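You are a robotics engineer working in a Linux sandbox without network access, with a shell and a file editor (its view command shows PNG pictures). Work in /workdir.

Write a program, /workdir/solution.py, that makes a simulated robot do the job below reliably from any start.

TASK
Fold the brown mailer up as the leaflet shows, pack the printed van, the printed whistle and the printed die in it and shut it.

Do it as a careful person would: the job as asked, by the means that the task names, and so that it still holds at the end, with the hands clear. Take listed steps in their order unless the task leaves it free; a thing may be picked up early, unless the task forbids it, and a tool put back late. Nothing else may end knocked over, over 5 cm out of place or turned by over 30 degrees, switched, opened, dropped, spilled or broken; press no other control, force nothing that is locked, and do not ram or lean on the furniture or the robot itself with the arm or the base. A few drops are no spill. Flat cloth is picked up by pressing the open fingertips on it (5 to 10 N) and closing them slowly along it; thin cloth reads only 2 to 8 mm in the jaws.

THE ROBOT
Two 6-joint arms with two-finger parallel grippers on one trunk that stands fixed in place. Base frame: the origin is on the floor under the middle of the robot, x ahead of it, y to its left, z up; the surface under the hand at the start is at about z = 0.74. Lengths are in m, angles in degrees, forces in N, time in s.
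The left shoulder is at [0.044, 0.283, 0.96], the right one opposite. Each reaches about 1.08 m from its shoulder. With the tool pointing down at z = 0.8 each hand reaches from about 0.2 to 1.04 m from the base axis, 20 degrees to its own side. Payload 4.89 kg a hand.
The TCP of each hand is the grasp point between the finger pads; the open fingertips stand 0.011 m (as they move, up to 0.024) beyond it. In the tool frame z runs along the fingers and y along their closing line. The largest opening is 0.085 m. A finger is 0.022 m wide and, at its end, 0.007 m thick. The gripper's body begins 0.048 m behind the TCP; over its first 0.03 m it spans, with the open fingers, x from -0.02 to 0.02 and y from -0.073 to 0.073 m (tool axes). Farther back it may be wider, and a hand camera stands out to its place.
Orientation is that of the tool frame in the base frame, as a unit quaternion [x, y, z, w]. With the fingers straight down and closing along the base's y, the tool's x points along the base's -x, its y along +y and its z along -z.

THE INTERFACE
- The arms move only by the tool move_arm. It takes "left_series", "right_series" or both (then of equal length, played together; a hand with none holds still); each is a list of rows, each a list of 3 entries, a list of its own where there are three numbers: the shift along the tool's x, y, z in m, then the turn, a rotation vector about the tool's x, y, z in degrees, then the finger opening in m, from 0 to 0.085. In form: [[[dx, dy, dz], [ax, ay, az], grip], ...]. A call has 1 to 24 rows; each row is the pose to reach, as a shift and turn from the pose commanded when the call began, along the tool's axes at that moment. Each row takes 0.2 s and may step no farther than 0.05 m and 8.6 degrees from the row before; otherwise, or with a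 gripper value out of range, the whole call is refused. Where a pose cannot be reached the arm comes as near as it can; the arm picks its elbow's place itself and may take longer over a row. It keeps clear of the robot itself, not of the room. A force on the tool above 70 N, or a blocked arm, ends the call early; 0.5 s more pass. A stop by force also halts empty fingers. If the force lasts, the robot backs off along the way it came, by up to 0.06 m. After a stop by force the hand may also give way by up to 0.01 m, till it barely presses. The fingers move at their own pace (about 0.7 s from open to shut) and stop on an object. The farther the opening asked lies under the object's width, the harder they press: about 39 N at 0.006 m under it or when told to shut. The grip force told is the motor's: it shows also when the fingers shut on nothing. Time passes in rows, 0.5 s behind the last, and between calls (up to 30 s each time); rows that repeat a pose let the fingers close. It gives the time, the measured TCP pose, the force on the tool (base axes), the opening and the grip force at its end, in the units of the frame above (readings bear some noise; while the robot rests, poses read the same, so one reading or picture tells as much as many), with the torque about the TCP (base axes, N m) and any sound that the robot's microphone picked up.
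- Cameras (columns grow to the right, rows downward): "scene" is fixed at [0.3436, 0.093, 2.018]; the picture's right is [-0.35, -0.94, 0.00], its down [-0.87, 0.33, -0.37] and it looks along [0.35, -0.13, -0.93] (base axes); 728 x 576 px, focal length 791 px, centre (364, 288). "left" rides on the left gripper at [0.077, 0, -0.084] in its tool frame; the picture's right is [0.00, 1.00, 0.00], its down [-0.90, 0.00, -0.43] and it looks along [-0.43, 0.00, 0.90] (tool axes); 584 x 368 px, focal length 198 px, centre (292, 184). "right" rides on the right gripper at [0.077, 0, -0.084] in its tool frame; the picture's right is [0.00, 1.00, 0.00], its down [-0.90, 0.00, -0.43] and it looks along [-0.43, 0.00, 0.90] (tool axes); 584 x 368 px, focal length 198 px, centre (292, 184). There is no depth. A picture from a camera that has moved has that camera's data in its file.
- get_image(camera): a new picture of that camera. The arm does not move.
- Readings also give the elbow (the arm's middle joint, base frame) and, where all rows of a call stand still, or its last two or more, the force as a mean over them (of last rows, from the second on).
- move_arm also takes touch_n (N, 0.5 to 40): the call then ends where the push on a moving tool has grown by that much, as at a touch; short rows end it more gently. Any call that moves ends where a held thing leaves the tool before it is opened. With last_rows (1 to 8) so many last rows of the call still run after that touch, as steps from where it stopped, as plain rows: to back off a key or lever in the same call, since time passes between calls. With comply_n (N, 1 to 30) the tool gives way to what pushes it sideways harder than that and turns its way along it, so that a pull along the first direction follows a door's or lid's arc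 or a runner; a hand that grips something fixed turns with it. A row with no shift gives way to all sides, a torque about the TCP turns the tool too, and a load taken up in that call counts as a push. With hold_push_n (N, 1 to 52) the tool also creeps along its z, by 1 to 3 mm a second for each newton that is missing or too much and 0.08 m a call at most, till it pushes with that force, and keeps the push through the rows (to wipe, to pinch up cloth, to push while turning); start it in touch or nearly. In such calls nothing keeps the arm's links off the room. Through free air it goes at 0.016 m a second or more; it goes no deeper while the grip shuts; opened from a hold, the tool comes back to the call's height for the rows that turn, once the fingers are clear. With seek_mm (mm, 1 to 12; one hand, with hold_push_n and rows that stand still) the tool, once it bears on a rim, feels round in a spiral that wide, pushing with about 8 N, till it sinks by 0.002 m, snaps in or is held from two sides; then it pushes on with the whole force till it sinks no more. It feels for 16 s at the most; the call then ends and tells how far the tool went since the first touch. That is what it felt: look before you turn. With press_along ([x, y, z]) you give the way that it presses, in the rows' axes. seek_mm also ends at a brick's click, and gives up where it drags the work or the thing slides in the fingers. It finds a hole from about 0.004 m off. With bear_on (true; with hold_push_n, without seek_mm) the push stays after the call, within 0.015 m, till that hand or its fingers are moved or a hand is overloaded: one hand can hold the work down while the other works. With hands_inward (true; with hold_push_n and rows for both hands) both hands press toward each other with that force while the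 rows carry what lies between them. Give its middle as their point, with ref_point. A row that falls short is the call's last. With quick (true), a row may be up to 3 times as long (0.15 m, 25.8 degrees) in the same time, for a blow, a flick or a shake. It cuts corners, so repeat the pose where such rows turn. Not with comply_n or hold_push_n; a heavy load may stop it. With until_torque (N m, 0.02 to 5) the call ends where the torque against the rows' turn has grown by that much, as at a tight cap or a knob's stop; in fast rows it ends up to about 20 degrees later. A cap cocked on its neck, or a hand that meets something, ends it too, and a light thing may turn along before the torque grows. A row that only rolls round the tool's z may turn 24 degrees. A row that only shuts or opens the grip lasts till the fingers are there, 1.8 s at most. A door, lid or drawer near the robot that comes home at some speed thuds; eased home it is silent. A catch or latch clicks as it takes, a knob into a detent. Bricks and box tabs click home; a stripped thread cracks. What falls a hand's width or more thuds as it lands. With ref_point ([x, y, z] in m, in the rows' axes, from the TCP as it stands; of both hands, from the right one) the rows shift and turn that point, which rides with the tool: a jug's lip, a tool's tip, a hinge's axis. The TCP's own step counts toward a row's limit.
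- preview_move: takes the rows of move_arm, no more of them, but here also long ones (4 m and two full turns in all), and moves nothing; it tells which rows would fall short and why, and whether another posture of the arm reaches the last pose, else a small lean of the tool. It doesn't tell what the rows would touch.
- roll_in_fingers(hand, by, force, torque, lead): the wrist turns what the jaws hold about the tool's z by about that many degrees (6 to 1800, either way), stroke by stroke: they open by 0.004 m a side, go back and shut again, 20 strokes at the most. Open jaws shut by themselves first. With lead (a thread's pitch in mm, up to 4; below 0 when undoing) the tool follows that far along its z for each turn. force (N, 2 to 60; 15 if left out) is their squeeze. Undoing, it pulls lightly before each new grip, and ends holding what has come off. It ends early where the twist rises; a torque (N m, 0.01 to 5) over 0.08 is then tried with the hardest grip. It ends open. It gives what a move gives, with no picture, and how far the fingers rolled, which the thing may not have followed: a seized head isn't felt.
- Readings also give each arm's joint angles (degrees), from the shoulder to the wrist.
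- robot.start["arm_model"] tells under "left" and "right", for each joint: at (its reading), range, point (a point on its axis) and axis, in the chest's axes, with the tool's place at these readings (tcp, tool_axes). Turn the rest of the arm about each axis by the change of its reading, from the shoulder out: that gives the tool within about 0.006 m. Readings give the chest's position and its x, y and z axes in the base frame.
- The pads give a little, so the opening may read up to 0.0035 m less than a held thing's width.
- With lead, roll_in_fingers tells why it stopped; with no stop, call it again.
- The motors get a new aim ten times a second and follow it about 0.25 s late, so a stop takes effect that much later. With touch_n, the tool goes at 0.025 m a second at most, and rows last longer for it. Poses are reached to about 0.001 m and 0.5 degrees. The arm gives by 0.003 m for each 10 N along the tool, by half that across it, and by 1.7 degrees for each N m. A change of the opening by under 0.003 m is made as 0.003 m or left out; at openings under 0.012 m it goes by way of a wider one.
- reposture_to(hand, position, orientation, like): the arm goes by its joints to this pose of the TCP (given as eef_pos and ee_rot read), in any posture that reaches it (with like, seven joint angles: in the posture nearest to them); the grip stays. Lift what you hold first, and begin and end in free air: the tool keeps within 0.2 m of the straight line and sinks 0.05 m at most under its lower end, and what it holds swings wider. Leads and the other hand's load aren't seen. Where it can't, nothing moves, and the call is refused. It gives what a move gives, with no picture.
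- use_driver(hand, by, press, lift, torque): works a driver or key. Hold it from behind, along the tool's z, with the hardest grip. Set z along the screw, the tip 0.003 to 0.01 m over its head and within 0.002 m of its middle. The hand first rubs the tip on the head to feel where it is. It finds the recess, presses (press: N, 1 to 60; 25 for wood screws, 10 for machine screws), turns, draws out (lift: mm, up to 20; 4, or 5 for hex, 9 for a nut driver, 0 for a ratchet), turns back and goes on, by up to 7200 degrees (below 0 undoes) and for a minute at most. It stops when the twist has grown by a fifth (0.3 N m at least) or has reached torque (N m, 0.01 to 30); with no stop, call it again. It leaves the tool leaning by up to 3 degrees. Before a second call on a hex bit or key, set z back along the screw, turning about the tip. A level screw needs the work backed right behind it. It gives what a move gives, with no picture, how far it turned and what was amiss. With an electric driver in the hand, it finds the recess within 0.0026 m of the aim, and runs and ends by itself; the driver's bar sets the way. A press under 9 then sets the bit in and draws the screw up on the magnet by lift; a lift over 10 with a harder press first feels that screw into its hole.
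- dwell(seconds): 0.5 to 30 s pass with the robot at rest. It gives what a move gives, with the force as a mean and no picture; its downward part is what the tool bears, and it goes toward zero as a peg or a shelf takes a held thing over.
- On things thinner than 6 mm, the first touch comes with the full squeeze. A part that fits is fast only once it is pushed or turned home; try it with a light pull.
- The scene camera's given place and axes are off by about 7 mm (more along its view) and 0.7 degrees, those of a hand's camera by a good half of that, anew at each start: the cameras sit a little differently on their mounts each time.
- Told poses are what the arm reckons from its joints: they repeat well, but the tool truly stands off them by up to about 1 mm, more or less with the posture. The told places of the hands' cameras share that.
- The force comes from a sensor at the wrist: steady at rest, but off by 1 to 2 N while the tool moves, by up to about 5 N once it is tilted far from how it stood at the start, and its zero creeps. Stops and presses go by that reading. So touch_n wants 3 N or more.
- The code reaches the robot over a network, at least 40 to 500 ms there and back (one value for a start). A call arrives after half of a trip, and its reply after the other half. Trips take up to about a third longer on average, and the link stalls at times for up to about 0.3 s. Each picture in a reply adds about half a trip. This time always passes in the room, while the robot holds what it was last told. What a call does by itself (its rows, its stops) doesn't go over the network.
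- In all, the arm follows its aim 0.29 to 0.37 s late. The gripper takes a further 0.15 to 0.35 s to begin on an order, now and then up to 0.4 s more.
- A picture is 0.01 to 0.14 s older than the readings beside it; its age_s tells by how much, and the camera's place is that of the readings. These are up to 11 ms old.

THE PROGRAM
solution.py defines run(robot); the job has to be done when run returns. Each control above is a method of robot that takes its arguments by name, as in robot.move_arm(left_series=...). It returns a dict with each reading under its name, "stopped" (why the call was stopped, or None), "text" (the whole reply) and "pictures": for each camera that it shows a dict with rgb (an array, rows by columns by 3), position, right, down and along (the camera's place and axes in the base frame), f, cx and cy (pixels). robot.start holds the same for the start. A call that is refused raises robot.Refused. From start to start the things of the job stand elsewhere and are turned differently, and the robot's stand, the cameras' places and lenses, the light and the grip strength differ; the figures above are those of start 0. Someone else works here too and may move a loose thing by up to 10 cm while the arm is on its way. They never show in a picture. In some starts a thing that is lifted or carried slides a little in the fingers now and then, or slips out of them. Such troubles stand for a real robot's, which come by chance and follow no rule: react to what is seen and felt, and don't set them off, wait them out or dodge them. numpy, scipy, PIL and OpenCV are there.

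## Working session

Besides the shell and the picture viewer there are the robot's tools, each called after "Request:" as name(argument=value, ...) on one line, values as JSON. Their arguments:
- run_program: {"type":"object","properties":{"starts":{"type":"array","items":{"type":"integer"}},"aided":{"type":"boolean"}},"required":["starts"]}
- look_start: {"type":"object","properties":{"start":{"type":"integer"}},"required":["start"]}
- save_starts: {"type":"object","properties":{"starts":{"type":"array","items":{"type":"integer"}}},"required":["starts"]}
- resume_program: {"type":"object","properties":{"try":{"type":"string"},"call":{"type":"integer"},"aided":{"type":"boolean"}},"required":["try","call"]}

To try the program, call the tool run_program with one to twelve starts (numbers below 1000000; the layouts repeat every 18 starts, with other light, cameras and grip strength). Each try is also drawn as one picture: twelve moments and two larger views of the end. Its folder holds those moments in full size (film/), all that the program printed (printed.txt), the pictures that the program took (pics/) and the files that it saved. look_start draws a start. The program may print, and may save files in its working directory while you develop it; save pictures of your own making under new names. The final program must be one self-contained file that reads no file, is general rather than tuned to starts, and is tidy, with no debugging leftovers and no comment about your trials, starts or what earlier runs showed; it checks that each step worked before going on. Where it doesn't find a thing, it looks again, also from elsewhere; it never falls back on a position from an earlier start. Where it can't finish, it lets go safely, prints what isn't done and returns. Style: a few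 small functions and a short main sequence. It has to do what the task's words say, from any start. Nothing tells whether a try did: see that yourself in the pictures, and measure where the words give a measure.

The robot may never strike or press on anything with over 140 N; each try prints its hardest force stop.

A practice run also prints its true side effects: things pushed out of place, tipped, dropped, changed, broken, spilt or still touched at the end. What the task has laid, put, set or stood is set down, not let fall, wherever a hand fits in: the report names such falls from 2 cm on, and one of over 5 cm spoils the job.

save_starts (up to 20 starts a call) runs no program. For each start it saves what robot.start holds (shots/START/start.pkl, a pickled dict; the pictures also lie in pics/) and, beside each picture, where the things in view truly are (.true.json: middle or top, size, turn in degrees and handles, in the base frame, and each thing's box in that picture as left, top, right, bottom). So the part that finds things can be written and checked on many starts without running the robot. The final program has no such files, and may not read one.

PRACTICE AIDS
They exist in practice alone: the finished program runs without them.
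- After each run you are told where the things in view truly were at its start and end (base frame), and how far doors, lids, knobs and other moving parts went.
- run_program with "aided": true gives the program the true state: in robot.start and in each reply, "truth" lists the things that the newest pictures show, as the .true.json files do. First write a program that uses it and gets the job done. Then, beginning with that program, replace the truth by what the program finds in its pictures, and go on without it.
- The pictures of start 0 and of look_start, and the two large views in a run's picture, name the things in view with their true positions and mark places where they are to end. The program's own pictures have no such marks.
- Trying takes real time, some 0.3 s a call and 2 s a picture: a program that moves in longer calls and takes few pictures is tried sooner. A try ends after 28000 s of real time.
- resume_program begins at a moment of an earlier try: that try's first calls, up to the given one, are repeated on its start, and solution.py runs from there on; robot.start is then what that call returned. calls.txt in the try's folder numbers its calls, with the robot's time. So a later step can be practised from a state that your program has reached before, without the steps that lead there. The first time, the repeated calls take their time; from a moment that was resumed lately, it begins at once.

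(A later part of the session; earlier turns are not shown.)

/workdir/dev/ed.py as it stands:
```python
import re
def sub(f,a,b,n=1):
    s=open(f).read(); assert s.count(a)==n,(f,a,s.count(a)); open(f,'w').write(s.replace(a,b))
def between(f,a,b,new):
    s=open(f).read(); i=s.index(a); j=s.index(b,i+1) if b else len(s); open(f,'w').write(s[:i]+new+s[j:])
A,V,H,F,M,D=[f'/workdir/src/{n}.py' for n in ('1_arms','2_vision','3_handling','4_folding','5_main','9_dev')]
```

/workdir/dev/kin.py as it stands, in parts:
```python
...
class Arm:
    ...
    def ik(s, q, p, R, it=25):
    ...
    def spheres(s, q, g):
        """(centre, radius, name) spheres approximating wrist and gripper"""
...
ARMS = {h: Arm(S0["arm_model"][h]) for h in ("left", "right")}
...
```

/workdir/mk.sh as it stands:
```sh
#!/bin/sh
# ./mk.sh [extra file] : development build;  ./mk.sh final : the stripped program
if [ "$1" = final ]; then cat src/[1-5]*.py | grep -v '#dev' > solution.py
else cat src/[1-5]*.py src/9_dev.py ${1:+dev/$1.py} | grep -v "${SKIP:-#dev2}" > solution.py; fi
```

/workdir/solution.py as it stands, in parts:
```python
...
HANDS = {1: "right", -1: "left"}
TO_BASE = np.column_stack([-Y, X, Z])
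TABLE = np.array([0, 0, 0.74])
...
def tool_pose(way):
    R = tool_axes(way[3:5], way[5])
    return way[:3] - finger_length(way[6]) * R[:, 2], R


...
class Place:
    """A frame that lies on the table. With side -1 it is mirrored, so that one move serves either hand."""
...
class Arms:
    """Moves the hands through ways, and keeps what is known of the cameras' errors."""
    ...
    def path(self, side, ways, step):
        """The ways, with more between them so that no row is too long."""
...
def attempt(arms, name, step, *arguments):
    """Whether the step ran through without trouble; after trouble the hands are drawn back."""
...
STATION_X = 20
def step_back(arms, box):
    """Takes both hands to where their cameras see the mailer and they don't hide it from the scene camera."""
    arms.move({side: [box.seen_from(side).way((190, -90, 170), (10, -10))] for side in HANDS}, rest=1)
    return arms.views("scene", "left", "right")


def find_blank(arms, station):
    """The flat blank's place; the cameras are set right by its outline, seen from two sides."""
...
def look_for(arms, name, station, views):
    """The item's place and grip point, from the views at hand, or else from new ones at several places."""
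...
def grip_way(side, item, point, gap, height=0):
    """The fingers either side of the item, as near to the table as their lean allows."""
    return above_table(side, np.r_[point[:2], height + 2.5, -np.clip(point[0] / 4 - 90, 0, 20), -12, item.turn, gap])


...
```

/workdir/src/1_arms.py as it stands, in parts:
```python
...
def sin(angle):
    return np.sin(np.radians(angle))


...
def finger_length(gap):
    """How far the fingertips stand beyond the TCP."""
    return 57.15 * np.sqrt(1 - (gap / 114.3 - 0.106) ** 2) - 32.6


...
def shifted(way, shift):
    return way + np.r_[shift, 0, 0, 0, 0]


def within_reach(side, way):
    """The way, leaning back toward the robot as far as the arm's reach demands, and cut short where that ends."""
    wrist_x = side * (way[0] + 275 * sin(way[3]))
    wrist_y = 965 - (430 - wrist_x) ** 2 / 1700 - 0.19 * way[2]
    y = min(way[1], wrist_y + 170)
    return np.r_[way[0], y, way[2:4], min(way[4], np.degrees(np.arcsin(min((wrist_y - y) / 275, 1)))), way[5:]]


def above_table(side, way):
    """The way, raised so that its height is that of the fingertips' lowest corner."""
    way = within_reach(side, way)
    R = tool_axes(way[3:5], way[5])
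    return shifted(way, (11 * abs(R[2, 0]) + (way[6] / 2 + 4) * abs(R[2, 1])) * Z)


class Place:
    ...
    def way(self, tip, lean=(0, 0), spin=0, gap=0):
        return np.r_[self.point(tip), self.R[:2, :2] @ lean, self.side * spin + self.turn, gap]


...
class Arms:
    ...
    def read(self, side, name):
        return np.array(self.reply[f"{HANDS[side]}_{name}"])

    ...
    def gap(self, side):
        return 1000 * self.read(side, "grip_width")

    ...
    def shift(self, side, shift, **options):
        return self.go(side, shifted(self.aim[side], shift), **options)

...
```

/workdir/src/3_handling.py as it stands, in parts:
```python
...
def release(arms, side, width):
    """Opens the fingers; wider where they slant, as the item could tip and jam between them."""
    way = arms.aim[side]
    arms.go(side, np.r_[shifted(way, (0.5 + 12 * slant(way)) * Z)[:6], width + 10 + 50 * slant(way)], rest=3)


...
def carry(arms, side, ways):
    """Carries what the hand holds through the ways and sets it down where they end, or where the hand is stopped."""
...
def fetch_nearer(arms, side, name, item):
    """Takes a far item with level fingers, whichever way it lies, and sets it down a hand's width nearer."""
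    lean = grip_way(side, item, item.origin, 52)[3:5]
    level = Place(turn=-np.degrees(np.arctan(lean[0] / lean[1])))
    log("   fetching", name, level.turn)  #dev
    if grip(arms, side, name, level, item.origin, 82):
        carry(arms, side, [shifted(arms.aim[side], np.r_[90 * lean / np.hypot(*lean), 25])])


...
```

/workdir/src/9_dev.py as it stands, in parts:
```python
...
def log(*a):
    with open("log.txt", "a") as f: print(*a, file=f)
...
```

Request:
run_program(starts=[108442,82], aided=true)

```text
start 108442: the program ran to its end; ended at 900 s after 503 calls; force stops 0; side effects: none; picture: runs/077_start108442/film.png
truly, at the start (base frame, m): brown mailer middle [0.74, -0.099, 0.741], turned -94.0 degrees; printed van middle [0.954, -0.307, 0.75], turned 129.0 degrees; brown mailer inside top [0.744, -0.1, 0.743], turned -94.0 degrees; printed whistle middle [1.043, -0.427, 0.748], turned 26.0 degrees; printed die middle [1.005, 0.201, 0.75], turned 173.0 degrees; brown mailer right inner wall middle [0.726, -0.275, 0.741], turned to -0.0 degrees (shut 90.0, open 0.0); brown mailer right front ear middle [0.653, -0.195, 0.741], turned to -0.0 degrees (shut 90.0, open 0.0); brown mailer right wall top middle [0.729, -0.244, 0.741], turned to -0.0 degrees (shut 90.0, open 0.0); brown mailer right outer wall middle [0.731, -0.211, 0.741], turned to -0.0 degrees (shut 90.0, open 0.0); brown mailer front wall middle [0.66, -0.093, 0.741], turned to 0.0 degrees (shut 90.0, open 0.0); brown mailer right back ear middle [0.811, -0.207, 0.741], turned to 0.0 degrees (shut 90.0, open 0.0); brown mailer left front ear middle [0.669, 0.009, 0.741], turned to -0.0 degrees (shut 90.0, open 0.0); brown mailer back wall middle [0.82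, -0.105, 0.741], turned to -0.0 degrees (shut 90.0, open 0.0); brown mailer left inner wall middle [0.753, 0.077, 0.741], turned to -0.0 degrees (shut 90.0, open 0.0); brown mailer right lid wing middle [0.892, -0.204, 0.741], turned to 0.0 degrees (shut 90.0, open 0.0); brown mailer left wall top middle [0.751, 0.045, 0.741], turned to -0.0 degrees (shut 90.0, open 0.0)
truly, at the end (base frame, m): brown mailer middle [0.74, -0.099, 0.741], turned -94.0 degrees; printed van middle [1.11, -0.417, 0.75], turned -73.0 degrees; brown mailer inside top [0.744, -0.1, 0.743], turned -94.0 degrees; printed whistle middle [1.128, -0.518, 0.748], turned -84.0 degrees; printed die middle [0.943, 0.201, 0.75], turned 180.0 degrees; brown mailer right front ear middle [0.653, -0.195, 0.741], turned to -0.0 degrees (shut 90.0, open 0.0); brown mailer right outer wall middle [0.731, -0.211, 0.741], turned to -0.0 degrees (shut 90.0, open 0.0); brown mailer right wall top middle [0.729, -0.244, 0.741], turned to -0.0 degrees (shut 90.0, open 0.0); brown mailer front wall middle [0.66, -0.093, 0.741], turned to 0.0 degrees (shut 90.0, open 0.0); brown mailer right inner wall middle [0.726, -0.275, 0.741], turned to -0.0 degrees (shut 90.0, open 0.0); brown mailer right back ear middle [0.811, -0.207, 0.741], turned to 0.0 degrees (shut 90.0, open 0.0); nozzle middle [0.825, 0.335, 0.761], turned -90.0 degrees; nozzle holder middle [0.821, 0.335, 0.749], turned -90.0 degrees; brown mailer left front ear middle [0.669, 0.009, 0.741], turned to -0.0 degrees (shut 90.0, open 0.0); brown mailer back wall middle [0.82, -0.105, 0.741], turned to -0.0 degrees (shut 90.0, open 0.0); brown mailer left outer wall middle [0.748, 0.013, 0.741], turned to -0.0 degrees (shut 90.0, open 0.0)
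truly, parts that move: brown mailer right inner wall turns from 90 (shut) to 0 (open) degrees: -0 at the start, -0 to -0 on the way, -0 at the end; brown mailer right front ear turns from 90 (shut) to 0 (open) degrees: -0 at the start, -0 to -0 on the way, -0 at the end; brown mailer right wall top turns from 90 (shut) to 0 (open) degrees: -0 at the start, -0 to -0 on the way, -0 at the end; brown mailer right outer wall turns from 90 (shut) to 0 (open) degrees: -0 at the start, -0 to -0 on the way, -0 at the end; brown mailer front wall turns from 90 (shut) to 0 (open) degrees: 0 at the start, 0 to 0 on the way, 0 at the end; brown mailer right back ear turns from 90 (shut) to 0 (open) degrees: 0 at the start, 0 to 0 on the way, 0 at the end; brown mailer left front ear turns from 90 (shut) to 0 (open) degrees: -0 at the start, -0 to -0 on the way, -0 at the end; brown mailer back wall turns from 90 (shut) to 0 (open) degrees: -0 at the start, -0 to -0 on the way, -0 at the end
Trouble in whistle: a pose is out of reach
Trouble in whistle: a pose is out of reach
Trouble in whistle: a pose is out of reach
Trouble in whistle: a pose is out of reach
Trouble in whistle: a pose is out of reach
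Trouble in whistle: a pose is out of reach
Trouble in whistle: a pose is out of reach
Trouble in whistle: a pose is out of reach
Trouble in whistle: a pose is out of reach
Trouble in whistle: a pose is out of reach
Trouble in whistle: a pose is out of reach
Trouble in whistle: a pose is out of reach
Trouble in whistle: a pose is out of reach
Trouble in whistle: a pose is out of reach
Trouble in whistle: a pose is out of reach
Trouble in whistle: a pose is out of reach
Trouble in whistle: a pose is out of reach
Trouble in whistle: a pose is out of reach
Trouble in whistle: a pose is out of reach
Trouble in van: a pose is out of reach
Trouble in van: a pose is out of reach
Trouble in van: a pose is out of reach
Trouble in van: a pose is out of reach
Trouble in van: a pose is out of reach
Trouble in van: a pose is out of reach
Trouble in van: a pose is out of reach
Trouble in van: a pose is out of reach
Trouble in van: a pose is out of reach
Trouble in van: a pose is out of reach
Trouble in van: a pose is out of reach

start 82: the program ran to its end; ended at 664 s after 403 calls; force stops 0; side effects: none; picture: runs/077_start82/film.png
truly, at the start (base frame, m): brown mailer middle [0.74, -0.099, 0.741], turned -94.0 degrees; printed van middle [0.954, -0.307, 0.75], turned 129.0 degrees; brown mailer inside top [0.744, -0.1, 0.743], turned -94.0 degrees; printed whistle middle [1.043, -0.427, 0.748], turned 26.0 degrees; printed die middle [1.005, 0.201, 0.75], turned 173.0 degrees; brown mailer left inner wall middle [0.753, 0.077, 0.741], turned to -0.0 degrees (shut 90.0, open 0.0); brown mailer left wall top middle [0.751, 0.045, 0.741], turned to -0.0 degrees (shut 90.0, open 0.0); brown mailer left front ear middle [0.669, 0.009, 0.741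], turned to -0.0 degrees (shut 90.0, open 0.0); brown mailer left outer wall middle [0.748, 0.013, 0.741], turned to -0.0 degrees (shut 90.0, open 0.0); nozzle middle [0.825, 0.335, 0.761], turned -90.0 degrees; nozzle holder middle [0.821, 0.335, 0.749], turned -90.0 degrees; brown mailer left back ear middle [0.826, -0.003, 0.741], turned to 0.0 degrees (shut 90.0, open 0.0); brown mailer right inner wall middle [0.726, -0.275, 0.741], turned to -0.0 degrees (shut 90.0, open 0.0); brown mailer right wall top middle [0.729, -0.244, 0.741], turned to -0.0 degrees (shut 90.0, open 0.0); brown mailer right front ear middle [0.653, -0.195, 0.741], turned to -0.0 degrees (shut 90.0, open 0.0); brown mailer front wall middle [0.66, -0.093, 0.741], turned to 0.0 degrees (shut 90.0, open 0.0)
truly, at the end (base frame, m): brown mailer middle [0.74, -0.099, 0.741], turned -94.0 degrees; printed van middle [0.96, -0.331, 0.75], turned -5.0 degrees; brown mailer inside top [0.744, -0.1, 0.743], turned -94.0 degrees; printed whistle middle [1.11, -0.4, 0.748], turned -90.0 degrees; printed die middle [0.945, 0.2, 0.75], turned 180.0 degrees; brown mailer right front ear middle [0.653, -0.195, 0.741], turned to -0.0 degrees (shut 90.0, open 0.0); brown mailer right outer wall middle [0.731, -0.211, 0.741], turned to -0.0 degrees (shut 90.0, open 0.0); brown mailer right wall top middle [0.729, -0.244, 0.741], turned to -0.0 degrees (shut 90.0, open 0.0); brown mailer front wall middle [0.66, -0.093, 0.741], turned to 0.0 degrees (shut 90.0, open 0.0); brown mailer right inner wall middle [0.726, -0.275, 0.741], turned to -0.0 degrees (shut 90.0, open 0.0); brown mailer right back ear middle [0.811, -0.207, 0.741], turned to 0.0 degrees (shut 90.0, open 0.0); nozzle middle [0.825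, 0.335, 0.761], turned -90.0 degrees; nozzle holder middle [0.821, 0.335, 0.749], turned -90.0 degrees; brown mailer left front ear middle [0.669, 0.009, 0.741], turned to -0.0 degrees (shut 90.0, open 0.0); brown mailer back wall middle [0.82, -0.105, 0.741], turned to -0.0 degrees (shut 90.0, open 0.0); brown mailer left inner wall middle [0.753, 0.077, 0.741], turned to -0.0 degrees (shut 90.0, open 0.0)
truly, parts that move: brown mailer left inner wall turns from 90 (shut) to 0 (open) degrees: -0 at the start, -0 to -0 on the way, -0 at the end; brown mailer left wall top turns from 90 (shut) to 0 (open) degrees: -0 at the start, -0 to -0 on the way, -0 at the end; brown mailer left front ear turns from 90 (shut) to 0 (open) degrees: -0 at the start, -0 to -0 on the way, -0 at the end; brown mailer left outer wall turns from 90 (shut) to 0 (open) degrees: -0 at the start, -0 to -0 on the way, -0 at the end; brown mailer left back ear turns from 90 (shut) to 0 (open) degrees: 0 at the start, 0 to 0 on the way, 0 at the end; brown mailer right inner wall turns from 90 (shut) to 0 (open) degrees: -0 at the start, -0 to -0 on the way, -0 at the end; brown mailer right wall top turns from 90 (shut) to 0 (open) degrees: -0 at the start, -0 to -0 on the way, -0 at the end; brown mailer right front ear turns from 90 (shut) to 0 (open) degrees: -0 at the start, -0 to -0 on the way, -0 at the end
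Trouble in whistle: a pose is out of reach
Trouble in whistle: a pose is out of reach
Trouble in whistle: a pose is out of reach
Trouble in whistle: a pose is out of reach
Trouble in whistle: a pose is out of reach
Trouble in whistle: a pose is out of reach
Trouble in whistle: a pose is out of reach
Trouble in whistle: a pose is out of reach
Trouble in whistle: a pose is out of reach
Trouble in whistle: a pose is out of reach
Trouble in whistle: a pose is out of reach
Trouble in whistle: a pose is out of reach
Trouble in whistle: a pose is out of reach
Trouble in whistle: a pose is out of reach
Trouble in whistle: a pose is out of reach
Trouble in whistle: a pose is out of reach
```

```bash
cd /workdir; cat > dev/pks.sh <<'E'
for d in runs/$1_start*; do echo == $d; grep "gripped\| 45 \|held\|heard\|fetch\|TROUB\|GAVE" $d/log.txt | sed 's/ *over \(\w*\) 45 None/@\1 NONE/; s/ *over \(\w*\) .*true/@\1/; s/\[[0-9]*\] //; s/e=\[0. 0. 0.\].*w=/w=/; s/fetching.*/FETCH /; s/e=\[.* \([-0-9.]*\) *\] F=.*w=/ez=\1 w=/; s/  */ /g' | cut -c1-100 | tr -d '\n' | tr '@' '\n'; echo; done
E
sh dev/pks.sh 077
```

```text
== runs/077_start108442

van 307 954 10 -51 tilt 0gripped r [310. 955. 8. 0. -12.] ez= w=22.0 
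whistle 427 1043 8 26 tilt 0gripped r [ 422. 1052. 8. -16. -19.] ez=1.2 w=23.2 
whistle 461 1048 8 67 tilt 0 FETCH gripped r [ 459. 1043. 4. -20. -17.] ez=1.4 w=9.2 
whistle 518 1128 8 -84 tilt 0 FETCH TROUBLE 63 a pose is out of reach
whistle 518 1128 8 -84 tilt 0 FETCH TROUBLE 75 a pose is out of reach
whistle 518 1128 8 -84 tilt 0 FETCH TROUBLE 87 a pose is out of reachGAVE UP
whistle 518 1128 8 -84 tilt 0 FETCH TROUBLE 99 a pose is out of reach
whistle 518 1128 8 -84 tilt 0 FETCH TROUBLE 111 a pose is out of reach
whistle 518 1128 8 -84 tilt 0 FETCH TROUBLE 123 a pose is out of reach
whistle 518 1128 8 -84 tilt 0 FETCH TROUBLE 135 a pose is out of reachGAVE UP
whistle 518 1128 8 -84 tilt 0 FETCH TROUBLE 147 a pose is out of reach
whistle 518 1128 8 -84 tilt 0 FETCH TROUBLE 159 a pose is out of reach
whistle 518 1128 8 -84 tilt 0 FETCH TROUBLE 171 a pose is out of reach
whistle 518 1128 8 -84 tilt 0 FETCH TROUBLE 183 a pose is out of reachGAVE UP
whistle 518 1128 8 -84 tilt 0 FETCH TROUBLE 195 a pose is out of reach
whistle 518 1128 8 -84 tilt 0 FETCH TROUBLE 207 a pose is out of reachTROUBLE 217 a pose is out of reach
whistle 518 1128 8 -84 tilt 0 FETCH TROUBLE 229 a pose is out of reachGAVE UP
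whistle 518 1128 8 -84 tilt 0 FETCH TROUBLE 241 a pose is out of reach
whistle 518 1128 8 -84 tilt 0 FETCH TROUBLE 253 a pose is out of reach
whistle 518 1128 8 -84 tilt 0 FETCH TROUBLE 265 a pose is out of reach
whistle 518 1128 8 -84 tilt 0 FETCH TROUBLE 277 a pose is out of reachGAVE UP
van 330 797 10 0 tilt 0gripped r [330. 799. 3. 0. -12.] ez=-1.4 w=22.0 
van 403 1101 10 88 tilt 0 FETCH TROUBLE 307 a pose is out of reach
van 403 1101 10 88 tilt 0 FETCH TROUBLE 320 a pose is out of reach
van 403 1101 10 88 tilt 0 FETCH TROUBLE 333 a pose is out of reach
van 403 1101 10 88 tilt 0 FETCH TROUBLE 346 a pose is out of reachGAVE UP
van 403 1101 10 88 tilt 0 FETCH TROUBLE 359 a pose is out of reach
van 403 1101 10 88 tilt 0 FETCH gripped r [ 400. 1102. 15. -10. -31.] ez=6.4 w=45.2 carried r [ 398. 1094. 48. -10. -33.] w=8.4 stopped in row 3 (right hand): the held 
van 417 1110 10 -73 tilt 0 FETCH TROUBLE 387 a pose is out of reach
van 417 1110 10 -73 tilt 0 FETCH TROUBLE 399 a pose is out of reachGAVE UP
van 417 1110 10 -73 tilt 0 FETCH TROUBLE 412 a pose is out of reach
van 417 1110 10 -73 tilt 0 FETCH TROUBLE 425 a pose is out of reach
van 417 1110 10 -73 tilt 0 FETCH TROUBLE 438 a pose is out of reach
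van 417 1110 10 -73 tilt 0 FETCH TROUBLE 450 a pose is out of reachGAVE UP
die -201 1005 10 -7 tilt 0gripped l [-201. 1007. 6. -0. -16.] ez=0.3 w=20.0 
die -268 1100 10 39 tilt 0gripped l [-271. 1104. 18. -0. -35.] ez=3.5 w=20.4 
die -301 1110 10 -15 tilt 0gripped l [-302. 1115. 12. -0. -36.] ez=-0.2 w=20.0 
== runs/077_start82

van 307 954 10 -51 tilt 0gripped r [307. 954. 8. -0. -12.] ez=0.7 w=23.2 
whistle 427 1043 8 26 tilt 0gripped r [ 423. 1050. 9. -15. -19.] ez=2.1 w=22.9 
whistle 457 1048 8 71 tilt 0 FETCH gripped r [ 457. 1043. 4. -20. -17.] ez= w=21.5 
whistle 403 1007 8 -70 tilt 0gripped r [ 393. 1004. 5. -8. -12.] ez=2.1 w=22.0 
whistle 400 1107 8 -89 tilt 0 FETCH TROUBLE 84 a pose is out of reach
whistle 400 1107 8 -89 tilt 0 FETCH TROUBLE 96 a pose is out of reach
whistle 400 1107 8 -89 tilt 0 FETCH TROUBLE 108 a pose is out of reach
whistle 400 1107 8 -89 tilt 0 FETCH TROUBLE 120 a pose is out of reachGAVE UP
whistle 400 1107 8 -89 tilt 0 FETCH TROUBLE 132 a pose is out of reach
whistle 400 1107 8 -89 tilt 0 FETCH TROUBLE 144 a pose is out of reach
whistle 400 1107 8 -89 tilt 0 FETCH TROUBLE 156 a pose is out of reach
whistle 400 1107 8 -89 tilt 0 FETCH TROUBLE 168 a pose is out of reachGAVE UP
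whistle 400 1107 8 -89 tilt 0 FETCH TROUBLE 181 a pose is out of reach
whistle 400 1107 8 -89 tilt 0 FETCH TROUBLE 194 a pose is out of reach
whistle 400 1107 8 -89 tilt 0 FETCH TROUBLE 206 a pose is out of reach
whistle 400 1107 8 -89 tilt 0 FETCH TROUBLE 218 a pose is out of reachGAVE UP
whistle 400 1107 8 -89 tilt 0 FETCH TROUBLE 230 a pose is out of reach
whistle 400 1107 8 -89 tilt 0 FETCH TROUBLE 243 a pose is out of reach
whistle 400 1107 8 -89 tilt 0 FETCH TROUBLE 255 a pose is out of reach
whistle 400 1107 8 -89 tilt 0 FETCH TROUBLE 267 a pose is out of reachGAVE UP
van 330 799 10 0 tilt 0gripped r [331. 799. 5. -0. -12.] ez= w=22.0 
van 400 1082 13 82 tilt 103 FETCH gripped r [ 397. 1083. 7. -9. -26.] ez=-0.3 w=54.8 
van 368 998 13 83 tilt 103gripped r [364. 998. 7. -1. -12.] ez=-0.2 w=18.8 carried r [ 385. 1014. 50. -6. -15.] w=9.3 stopped in row 5 (right hand): the held 
van 323 1042 10 -42 tilt 0gripped r [ 319. 1038. 12. 0. -18.] ez=2.9 w=25.2 
van 334 1111 10 -42 tilt 0gripped r [ 328. 1107. 18. 0. -33.] ez=3.5 w=23.2 
die -201 1005 10 -7 tilt 0gripped l [-201. 1006. 6. -0. -15.] ez=-0.5 w=20.0 
die -270 1101 10 39 tilt 0gripped l [-271. 1104. 15. 0. -34.] ez= w=22.0 
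die -303 1111 10 -14 tilt 0gripped l [-303. 1112. 12. 0. -35.] ez=0.6 w=20.0 
```

```bash
cd /workdir; python - <<'E'
exec(open('/workdir/dev/ed.py').read())
between(A,"def within_reach","def above_table",'''def within_reach(side, way):
    """The way, leaning back toward the robot as far as the arm's reach demands, and cut short where that ends."""
    length = 251 + finger_length(way[6])
    wrist_x = side * (way[0] + length * sin(way[3]))
    wrist_y = 965 - (430 - wrist_x) ** 2 / 1700 - 0.19 * way[2]
    y = min(way[1], wrist_y + 0.65 * length)
    return np.r_[way[0], y, way[2:4], min(way[4], np.degrees(np.arcsin(min((wrist_y - y) / length, 1)))), way[5:]]


''')
sub(H,'''    """Takes a far item with level fingers, whichever way it lies, and sets it down a hand's width nearer."""''','''    """Takes a far item with level fingers, whichever way it lies, and draws it a hand's width nearer."""''')
sub(H,'''        carry(arms, side, [shifted(arms.aim[side], np.r_[90 * lean / np.hypot(*lean), 25])])
''','''        width = arms.gap(side)
        arms.shift(side, np.r_[90 * lean / np.hypot(*lean), 5], step=15, rest=1)
        release(arms, side, width)
''')
E
cat dev/kin.py | head -60
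```

```text
"""Offline arm model: FK, IK, capsules, and a dry-run robot."""
import numpy as np, pickle
from scipy.spatial.transform import Rotation as Rot
S0 = pickle.load(open("/workdir/shots/11/start.pkl", "rb"))
IDX = [0, 1, 3, 4, 5, 6]
class Arm:
    def __init__(s, m):
        s.q0 = np.radians(np.array(m["at"])[IDX]); s.rng = np.radians(np.array(m["range"])[IDX])
        s.pt = np.array(m["point"])[IDX] + [0, 0, 0.96]; s.ax = np.array(m["axis"])[IDX]; s.ax /= np.linalg.norm(s.ax, axis=1)[:, None]
        s.tcp = np.array(m["tcp"]) + [0, 0, 0.96]; s.R = Rot.from_matrix(np.array(m["tool_axes"]).T).as_matrix()
    def fk(s, q):
        R = np.eye(3); t = np.zeros(3); P = []; A = []
        Rs = Rot.from_rotvec(s.ax * (q - s.q0)[:, None]).as_matrix()
        for i in range(6):
            P.append(R @ s.pt[i] + t); A.append(R @ s.ax[i])
            t = R @ (s.pt[i] - Rs[i] @ s.pt[i]) + t; R = R @ Rs[i]
        return R @ s.tcp + t, R @ s.R, np.array(P), np.array(A)
    def ik(s, q, p, R, it=25):
        q = q.copy()
        for _ in range(it):
            pp, RR, P, A = s.fk(q)
            e = np.r_[p - pp, Rot.from_matrix(R @ RR.T).as_rotvec()]
            if np.abs(e).max() < 2e-5: break
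            J = np.vstack([np.cross(A, pp - P).T, A.T])
            dq = J.T @ np.linalg.solve(J @ J.T + 1e-5 * np.eye(6), e)
            q = np.clip(q + dq * min(1, 0.3 / np.abs(dq).max()), s.rng[:, 0], s.rng[:, 1])
        return q, np.linalg.norm(e[:3]), np.degrees(np.linalg.norm(e[3:]))
    def spheres(s, q, g):
        """(centre, radius, name) spheres approximating wrist and gripper"""
        p, R, P, A = s.fk(q); out = []
        def cap(a, b, r, nm):
            n = int(np.linalg.norm(np.array(b) - a) / (0.6 * r)) + 1
            for k in range(n + 1): out.append((np.array(a) + (np.array(b) - a) * k / n, r, nm))
        w1 = P[3]; w2 = P[4]; w3 = w2 + A[4] * ((P[5] - w2) @ A[4]); d = (w2 - w1) / np.linalg.norm(w2 - w1); e = (w3 - w2) / np.linalg.norm(w3 - w2)
        cap(P[2], w1, 0.042, "fore"); cap(w1 - 0.02 * d, w2, 0.045, "w1"); cap(w2 - 0.02 * e, w3, 0.045, "w2")
        T = lambda x, y, z: p + R @ np.array([x, y, z]) / 1000
        cap(w3 - 0.02 * R[:, 2], T(0, 0, -150), 0.042, "w3"); cap(T(0, 0, -150), T(0, 0, -85), 0.0375, "palm")
        cap(T(77, 0, -100), T(77, 0, -112), 0.024, "cam"); cap(T(35, 0, -125), T(70, 0, -115), 0.01, "stalk")
        cap(T(-48, 0, -110), T(-48, 0, -130), 0.018, "block")
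        u = g / 0.085; w = g * 500; tip = 11 + 13.2 * np.sqrt(max(0, 1 - u * u)) ** 1.3
        for sg in (-1, 1):
            for x in (-7, 0, 7): cap(T(x, sg * (w + 2.2), tip - 4), T(x, sg * (w + 4), tip - 35), 0.004, "pad")
            cap(T(0, sg * (w + 7), tip - 12), T(0, sg * (w + 8), tip - 40), 0.007, "finger")
            cap(T(0, sg * (w + 10), tip - 44), T(0, sg * (w + 22), tip - 52), 0.011, "link")
            cap(T(0, sg * (w + 22), tip - 52), T(0, sg * (53 + 8 * u), -64 - 22 * u), 0.012, "link")
            for x in (-12, 12): cap(T(x, sg * (w + 8), tip - 44), T(x, sg * 13, -77), 0.0075, "knuckle")
        return np.array([o[0] for o in out]), np.array([o[1] for o in out]), [o[2] for o in out]
ARMS = {h: Arm(S0["arm_model"][h]) for h in ("left", "right")}
def clearance(ql, gl, qr, gr):
    a, ra, na = ARMS["left"].spheres(ql, gl); b, rb, nb = ARMS["right"].spheres(qr, gr)
    D = np.linalg.norm(a[:, None] - b[None], axis=2) - ra[:, None] - rb[None]
    i, j = np.unravel_index(D.argmin(), D.shape); return D[i, j], na[i], nb[j]
if __name__ == "__main__":
    for h, A in ARMS.items():
        p, R, P, ax = A.fk(A.q0); print(h, np.round(P, 3), np.round(p, 3))
    A = ARMS["right"]; DOWN = np.diag([-1., 1, -1])
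    for z in (0.764, 0.85, 0.95):
        row = []
        for y in (0.15, 0.05, -0.05, -0.15, -0.3, -0.42):
            q = A.q0
```

```bash
cd /workdir; cat > dev/pk.py <<'E'

def run(robot):
    arms = Arms(robot)
    box, views = find_blank(arms, Place(STATION_X, 645))
    station = Place(STATION_X, 700)
    def move(name, spot, turn):
        "until it has been carried along the route"
        done = []
        def route(side, offset):
            done.append(1)
            return [grip_way(side, Place(0, 0, turn), np.array(spot, float), 22, h) for h in (45, 20)]
        for _ in range(4):
            found = look_for(arms, name, station, step_back(arms, station))
            attempt(arms, name, put, name, found, route)
            if done: return True
        log("GAVE UP")
    move("van", (330, 800), 0)
    all(move("whistle", spot, turn) for spot, turn in [((445, 1050), 45), ((410, 1095), 85), ((330, 1105), -60), ((500, 1050), 30), ((440, 1060), 60), ((330, 1080), 89), ((450, 1070), 45), ((400, 1120), 0), ((420, 700), 0)])
    all(move("van", spot, turn) for spot, turn in [((400, 1100), 88), ((440, 1060), 45), ((330, 1100), -55), ((330, 1080), 75), ((330, 950), 0)])
E
./mk.sh pk; python - <<'E'
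import sys; sys.path.insert(0,'dev')
from kin import *
exec(open('solution.py').read())
for side,xs in ((1,(100,250,350,430,520)),(-1,(-60,-150,-280))):
  A=ARMS[HANDS[side]]
  for x in xs:
    row=[]
    for y in (1040,1080,1110,1140):
      for gap in (82,):
        w=grip_way(side,Place(),np.array([x,y,0.]),gap)
        lean=w[3:5]; w=grip_way(side,Place(turn=-np.degrees(np.arctan(lean[0]/lean[1]))),np.array([x,y,0.]),gap)
        w=within_reach(side,w); p,R=tool_pose(w)
        q,e,a=A.ik(A.q0,TABLE+TO_BASE@p/1000,TO_BASE@R,80)
        c,r,n=A.spheres(q,gap/1000); k=[i for i in range(len(n)) if n[i] not in('pad','finger')]
        row.append(f"y{w[1]:.0f} l{w[4]:.0f} e{e*1000:.0f} elbow{np.degrees(q[2]):.0f} low{((c[k,2]-r[k]).min()-.74)*1000:.0f} right{(-c[:,1]+r).max()*1000:.0f}")
    print(x,' | '.join(row))
E
```

```text
100 y1040 l-32 e0 elbow16 low31 right365 | y1070 l-41 e105 elbow11 low24 right365 | y1070 l-41 e105 elbow11 low24 right365 | y1070 l-41 e105 elbow11 low24 right365
250 y1040 l-21 e0 elbow23 low35 right446 | y1080 l-31 e0 elbow14 low32 right445 | y1110 l-39 e203 elbow19 low-120 right446 | y1115 l-41 e187 elbow19 low-92 right446
350 y1040 l-18 e0 elbow23 low36 right535 | y1080 l-27 e0 elbow17 low33 right535 | y1110 l-35 e1 elbow2 low-4 right536 | y1131 l-41 e9 elbow2 low-144 right534
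430 y1040 l-18 e0 elbow22 low34 right539 | y1080 l-27 e0 elbow13 low31 right541 | y1110 l-35 e10 elbow2 low-19 right542 | y1131 l-41 e80 elbow2 low10 right544
520 y1040 l-17 e0 elbow20 low33 right609 | y1080 l-26 e0 elbow9 low31 right612 | y1110 l-34 e85 elbow2 low-176 right609 | y1134 l-41 e266 elbow19 low-167 right608
-60 y1040 l-37 e0 elbow9 low29 right15 | y1054 l-41 e22 elbow2 low-148 right0 | y1054 l-41 e22 elbow2 low-148 right0 | y1054 l-41 e22 elbow2 low-148 right0
-150 y1040 l-28 e0 elbow20 low33 right-75 | y1080 l-38 e53 elbow3 low27 right-75 | y1088 l-41 e46 elbow2 low-156 right-85 | y1088 l-41 e46 elbow2 low-156 right-85
-280 y1040 l-20 e0 elbow23 low35 right-205 | y1080 l-29 e0 elbow16 low32 right-205 | y1110 l-37 e190 elbow19 low-108 right-205 | y1121 l-41 e8 elbow2 low-137 right-205
```

Request:
run_program(starts=[108442,82], aided=true)

```text
start 108442: the program ran to its end; ended at 413 s after 239 calls; force stops 0; side effects: none; picture: runs/078_start108442/film.png
truly, at the start (base frame, m): brown mailer middle [0.74, -0.099, 0.741], turned -94.0 degrees; printed van middle [0.954, -0.307, 0.75], turned 129.0 degrees; brown mailer inside top [0.744, -0.1, 0.743], turned -94.0 degrees; printed whistle middle [1.043, -0.427, 0.748], turned 26.0 degrees; printed die middle [1.005, 0.201, 0.75], turned 173.0 degrees; brown mailer right inner wall middle [0.726, -0.275, 0.741], turned to -0.0 degrees (shut 90.0, open 0.0); brown mailer right front ear middle [0.653, -0.195, 0.741], turned to -0.0 degrees (shut 90.0, open 0.0); brown mailer right wall top middle [0.729, -0.244, 0.741], turned to -0.0 degrees (shut 90.0, open 0.0); brown mailer right outer wall middle [0.731, -0.211, 0.741], turned to -0.0 degrees (shut 90.0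, open 0.0); brown mailer front wall middle [0.66, -0.093, 0.741], turned to 0.0 degrees (shut 90.0, open 0.0); brown mailer right back ear middle [0.811, -0.207, 0.741], turned to 0.0 degrees (shut 90.0, open 0.0); brown mailer left front ear middle [0.669, 0.009, 0.741], turned to -0.0 degrees (shut 90.0, open 0.0); brown mailer back wall middle [0.82, -0.105, 0.741], turned to -0.0 degrees (shut 90.0, open 0.0); brown mailer left inner wall middle [0.753, 0.077, 0.741], turned to -0.0 degrees (shut 90.0, open 0.0); brown mailer right lid wing middle [0.892, -0.204, 0.741], turned to 0.0 degrees (shut 90.0, open 0.0); brown mailer left wall top middle [0.751, 0.045, 0.741], turned to -0.0 degrees (shut 90.0, open 0.0)
truly, at the end (base frame, m): brown mailer middle [0.74, -0.099, 0.741], turned -94.0 degrees; printed van middle [1.112, -0.318, 0.75], turned 131.0 degrees; brown mailer inside top [0.744, -0.1, 0.743], turned -94.0 degrees; printed whistle middle [1.14, -0.441, 0.748], turned 173.0 degrees; printed die middle [1.005, 0.201, 0.75], turned 173.0 degrees; brown mailer right lid wing middle [0.892, -0.204, 0.741], turned to 0.0 degrees (shut 90.0, open 0.0); brown mailer tuck flap middle [0.974, -0.117, 0.741], turned to -0.0 degrees (shut 90.0, open 0.0); brown mailer right back ear middle [0.811, -0.207, 0.741], turned to 0.0 degrees (shut 90.0, open 0.0); brown mailer lid middle [0.899, -0.111, 0.741], turned to -0.0 degrees (shut 90.0, open 0.0); brown mailer back wall middle [0.82, -0.105, 0.741], turned to -0.0 degrees (shut 90.0, open 0.0); brown mailer right inner wall middle [0.726, -0.275, 0.741], turned to -0.0 degrees (shut 90.0, open 0.0); brown mailer right wall top middle [0.729, -0.244, 0.741], turned to -0.0 degrees (shut 90.0, open 0.0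); brown mailer right outer wall middle [0.731, -0.211, 0.741], turned to -0.0 degrees (shut 90.0, open 0.0); brown mailer left front ear middle [0.669, 0.009, 0.741], turned to -0.0 degrees (shut 90.0, open 0.0); brown mailer left inner wall middle [0.753, 0.077, 0.741], turned to -0.0 degrees (shut 90.0, open 0.0); brown mailer left lid wing middle [0.906, -0.018, 0.741], turned to 0.0 degrees (shut 90.0, open 0.0)
truly, parts that move: brown mailer right inner wall turns from 90 (shut) to 0 (open) degrees: -0 at the start, -0 to -0 on the way, -0 at the end; brown mailer right front ear turns from 90 (shut) to 0 (open) degrees: -0 at the start, -0 to -0 on the way, -0 at the end; brown mailer right wall top turns from 90 (shut) to 0 (open) degrees: -0 at the start, -0 to -0 on the way, -0 at the end; brown mailer right outer wall turns from 90 (shut) to 0 (open) degrees: -0 at the start, -0 to -0 on the way, -0 at the end; brown mailer front wall turns from 90 (shut) to 0 (open) degrees: 0 at the start, 0 to 0 on the way, 0 at the end; brown mailer right back ear turns from 90 (shut) to 0 (open) degrees: 0 at the start, 0 to 0 on the way, 0 at the end; brown mailer left front ear turns from 90 (shut) to 0 (open) degrees: -0 at the start, -0 to -0 on the way, -0 at the end; brown mailer back wall turns from 90 (shut) to 0 (open) degrees: -0 at the start, -0 to -0 on the way, -0 at the end
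Trouble in whistle: a pose is out of reach
Trouble in whistle: a pose is out of reach
Trouble in whistle: a pose is out of reach
Trouble in van: a pose is out of reach
Trouble in van: a pose is out of reach
Trouble in van: a pose is out of reach

start 82: the program ran to its end; ended at 486 s after 311 calls; force stops 0; side effects: none; picture: runs/078_start82/film.png
truly, at the start (base frame, m): brown mailer middle [0.74, -0.099, 0.741], turned -94.0 degrees; printed van middle [0.954, -0.307, 0.75], turned 129.0 degrees; brown mailer inside top [0.744, -0.1, 0.743], turned -94.0 degrees; printed whistle middle [1.043, -0.427, 0.748], turned 26.0 degrees; printed die middle [1.005, 0.201, 0.75], turned 173.0 degrees; brown mailer left inner wall middle [0.753, 0.077, 0.741], turned to -0.0 degrees (shut 90.0, open 0.0); brown mailer left wall top middle [0.751, 0.045, 0.741], turned to -0.0 degrees (shut 90.0, open 0.0); brown mailer left front ear middle [0.669, 0.009, 0.741], turned to -0.0 degrees (shut 90.0, open 0.0); brown mailer left outer wall middle [0.748, 0.013, 0.741], turned to -0.0 degrees (shut 90.0, open 0.0); nozzle middle [0.825, 0.335, 0.761], turned -90.0 degrees; nozzle holder middle [0.821, 0.335, 0.749], turned -90.0 degrees; brown mailer left back ear middle [0.826, -0.003, 0.741], turned to 0.0 degrees (shut 90.0, open 0.0); brown mailer right inner wall middle [0.726, -0.275, 0.741], turned to -0.0 degrees (shut 90.0, open 0.0); brown mailer right wall top middle [0.729, -0.244, 0.741], turned to -0.0 degrees (shut 90.0, open 0.0); brown mailer right front ear middle [0.653, -0.195, 0.741], turned to -0.0 degrees (shut 90.0, open 0.0); brown mailer front wall middle [0.66, -0.093, 0.741], turned to 0.0 degrees (shut 90.0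, open 0.0)
truly, at the end (base frame, m): brown mailer middle [0.74, -0.099, 0.741], turned -94.0 degrees; printed van middle [0.999, -0.335, 0.75], turned 145.0 degrees; brown mailer inside top [0.744, -0.1, 0.743], turned -94.0 degrees; printed whistle middle [1.143, -0.281, 0.751], turned 17.0 degrees; printed die middle [1.005, 0.201, 0.75], turned 173.0 degrees; brown mailer left inner wall middle [0.753, 0.077, 0.741], turned to -0.0 degrees (shut 90.0, open 0.0); brown mailer left front ear middle [0.669, 0.009, 0.741], turned to -0.0 degrees (shut 90.0, open 0.0); brown mailer left wall top middle [0.751, 0.045, 0.741], turned to -0.0 degrees (shut 90.0, open 0.0); brown mailer right lid wing middle [0.892, -0.204, 0.741], turned to 0.0 degrees (shut 90.0, open 0.0); brown mailer left outer wall middle [0.748, 0.013, 0.741], turned to -0.0 degrees (shut 90.0, open 0.0); brown mailer right back ear middle [0.811, -0.207, 0.741], turned to 0.0 degrees (shut 90.0, open 0.0); nozzle middle [0.825, 0.335, 0.761], turned -90.0 degrees; nozzle holder middle [0.821, 0.335, 0.749], turned -90.0 degrees; brown mailer tuck flap middle [0.974, -0.117, 0.741], turned to -0.0 degrees (shut 90.0, open 0.0); brown mailer front wall middle [0.66, -0.093, 0.741], turned to 0.0 degrees (shut 90.0, open 0.0); brown mailer lid middle [0.899, -0.111, 0.741], turned to -0.0 degrees (shut 90.0, open 0.0)
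truly, parts that move: brown mailer left inner wall turns from 90 (shut) to 0 (open) degrees: -0 at the start, -0 to -0 on the way, -0 at the end; brown mailer left wall top turns from 90 (shut) to 0 (open) degrees: -0 at the start, -0 to -0 on the way, -0 at the end; brown mailer left front ear turns from 90 (shut) to 0 (open) degrees: -0 at the start, -0 to -0 on the way, -0 at the end; brown mailer left outer wall turns from 90 (shut) to 0 (open) degrees: -0 at the start, -0 to -0 on the way, -0 at the end; brown mailer left back ear turns from 90 (shut) to 0 (open) degrees: 0 at the start, 0 to 0 on the way, 0 at the end; brown mailer right inner wall turns from 90 (shut) to 0 (open) degrees: -0 at the start, -0 to -0 on the way, -0 at the end; brown mailer right wall top turns from 90 (shut) to 0 (open) degrees: -0 at the start, -0 to -0 on the way, -0 at the end; brown mailer right front ear turns from 90 (shut) to 0 (open) degrees: -0 at the start, -0 to -0 on the way, -0 at the end
```

```bash
cd /workdir; sh dev/pks.sh 078
```

```text
== runs/078_start108442

van 307 954 10 -51 tilt 0gripped r [309. 955. 8. 0. -12.] ez=0.7 w=22.4 
whistle 427 1043 8 26 tilt 0gripped r [ 422. 1051. 8. -15. -19.] ez= w=23.2 
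whistle 459 1046 8 63 tilt 0 FETCH gripped r [ 457. 1042. 2. -20. -17.] ez=-0.6 w=58.4 
whistle 390 989 8 64 tilt 0gripped r [379. 994. 5. -5. -12.] ez=2.8 w=22.8 
whistle 424 1098 8 87 tilt 0 FETCH  resumed after stopped in row 3 (right hand): the held thing left the tool;gripped r [ 423. 1093. 5. -16. -30.] ez=1.8 w=8.0 TROUBLE 95 a pose is out of reachTROUBLE 105 a pose is out of reachTROUBLE 115 a pose is out of reachGAVE UP
van 330 798 10 0 tilt 0gripped r [330. 801. 5. -0. -12.] ez=0.3 w=22.0 carried r [360. 928. 51. -4. -21.] w=9.7 stopped in row 9 (right hand): the held 
van 357 879 10 78 tilt 0gripped r [354. 880. 10. 0. -12.] ez=2.7 w=22.0 
van 443 1060 10 45 tilt 0
van 443 1060 10 45 tilt 0 FETCH gripped r [ 441. 1062. 7. -20. -22.] ez=-0.8 w=54.5 
van 406 1002 10 79 tilt 0gripped r [ 404. 1001. 11. -11. -12.] ez= w=22.0 
van 324 1102 10 -63 tilt 0 FETCH gripped r [ 326. 1105. 17. 0. -34.] ez=8.1 w=41.2  resumed after stopped in row 3 (right hand): the held thing left the tool;
van 318 1112 10 -49 tilt 0 FETCH TROUBLE 211 a pose is out of reach
van 318 1112 10 -49 tilt 0 FETCH TROUBLE 224 a pose is out of reach
van 318 1112 10 -49 tilt 0 FETCH TROUBLE 237 a pose is out of reachGAVE UP
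== runs/078_start82

van 307 954 10 -51 tilt 0gripped r [307. 953. 8. 0. -12.] ez=0.9 w=22.9 
whistle 427 1043 8 26 tilt 0gripped r [ 422. 1049. 8. -16. -19.] ez=1.7 w=23.2 carried r [ 432. 1050. 52. -18. -21.] w=8.4 stopped in row 6 (right hand): the held 
whistle 451 1042 8 -10 tilt 0gripped r [ 453. 1049. 7. -20. -19.] ez= w=22.9 
whistle 425 1094 8 79 tilt 0 FETCH gripped r [ 427. 1089. 3. -17. -29.] ez=-0.3 w=59.2 
whistle 382 1014 8 81 tilt 0gripped r [ 372. 1016. 3. -3. -12.] ez=0.7 w=22.0 
whistle 312 1111 11 -46 tilt 90gripped r [ 306. 1103. 10. 0. -33.] ez= w=8.7 
whistle 309 1114 11 -43 tilt 90gripped r [ 303. 1106. 10. 0. -33.] ez= w=9.3 
whistle 305 1117 11 -44 tilt 90gripped r [ 299. 1109. 10. 0. -34.] ez=0.9 w=8.4 
whistle 302 1120 11 -44 tilt 90gripped r [ 294. 1109. 10. 0. -35.] ez= w=8.7 GAVE UP
van 330 799 10 0 tilt 0gripped r [330. 799. 6. 0. -12.] ez=0.9 w=22.0 
van 406 1105 10 -77 tilt 0 FETCH gripped r [ 400. 1105. 8. -10. -33.] ez=-0.2 w=22.0 
van 382 1050 10 -17 tilt 0gripped r [ 381. 1044. 6. -5. -18.] ez=-0.1 w=26.7 
van 441 1062 10 36 tilt 0 FETCH gripped r [ 443. 1062. 16. -20. -22.] ez=8.4 w=44.4  resumed after stopped in row 4 (right hand): the held thing left the tool;
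van 432 1068 10 40 tilt 0 FETCH gripped r [ 435. 1066. 8. -19. -24.] ez= w=56.8 
van 380 998 10 44 tilt 0gripped r [382. 996. 12. -6. -12.] ez=3.7 w=22.3 
van 332 1110 10 -55 tilt 0 FETCH gripped r [ 324. 1107. 10. 0. -34.] ez= w=22.3 
van 324 1033 10 1 tilt 0gripped r [ 324. 1027. 6. 0. -15.] ez=0.8 w=26.7 
van 332 1092 10 85 tilt 0 FETCH gripped r [ 334. 1092. 8. 0. -30.] ez=0.5 w=53.9 
van 334 1002 10 89 tilt 0gripped r [ 336. 1002. 9. -0. -12.] ez=2.3 w=22.3 carried r [332. 962. 50. 0. -12.] w=8.7 stopped in row 13 (right hand): the held
```

```bash
cd /workdir && ls src dev | head -80 && cat mk.sh && wc -l src/*.py && grep -n "0.65" src/*.py
```

```text
dev:
aid.py
core.py
dry.py
dry2.py
e1.py
e2.py
e3.py
e4.py
e5.py
e6.py
e7.py
e8.py
e9.py
ear.py
ed.py
f1.py
f2.py
f3.py
f4.py
f5.py
g1.py
g1x.py
g2.py
g20017.py
g42123.py
g75282.py
hyp.py
hyp2.py
hyp3.py
kin.py
lib.py
model.py
mont.py
packed.py
pk.py
pks.sh
pv.py
r1.py
r2.py
rect.py
reg.py
res.py
res2.py
slot.py
st.py
steps.py
strip.py
sum.py
t1.py
t2.py
t3.py
t4.py
t5.py
tab.sh
tx.py
vision.py
vt.py
wh.py

src:
1_arms.py
2_vision.py
3_handling.py
4_folding.py
5_main.py
9_dev.py
#!/bin/sh
# ./mk.sh [extra file] : development build;  ./mk.sh final : the stripped program
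if [ "$1" = final ]; then cat src/[1-5]*.py | grep -v '#dev' > solution.py
else cat src/[1-5]*.py src/9_dev.py ${1:+dev/$1.py} | grep -v "${SKIP:-#dev2}" > solution.py; fi
  243 src/1_arms.py
  238 src/2_vision.py
  254 src/3_handling.py
  300 src/4_folding.py
   77 src/5_main.py
   32 src/9_dev.py
 1144 total
src/1_arms.py:75:    y = min(way[1], wrist_y + 0.65 * length)
```

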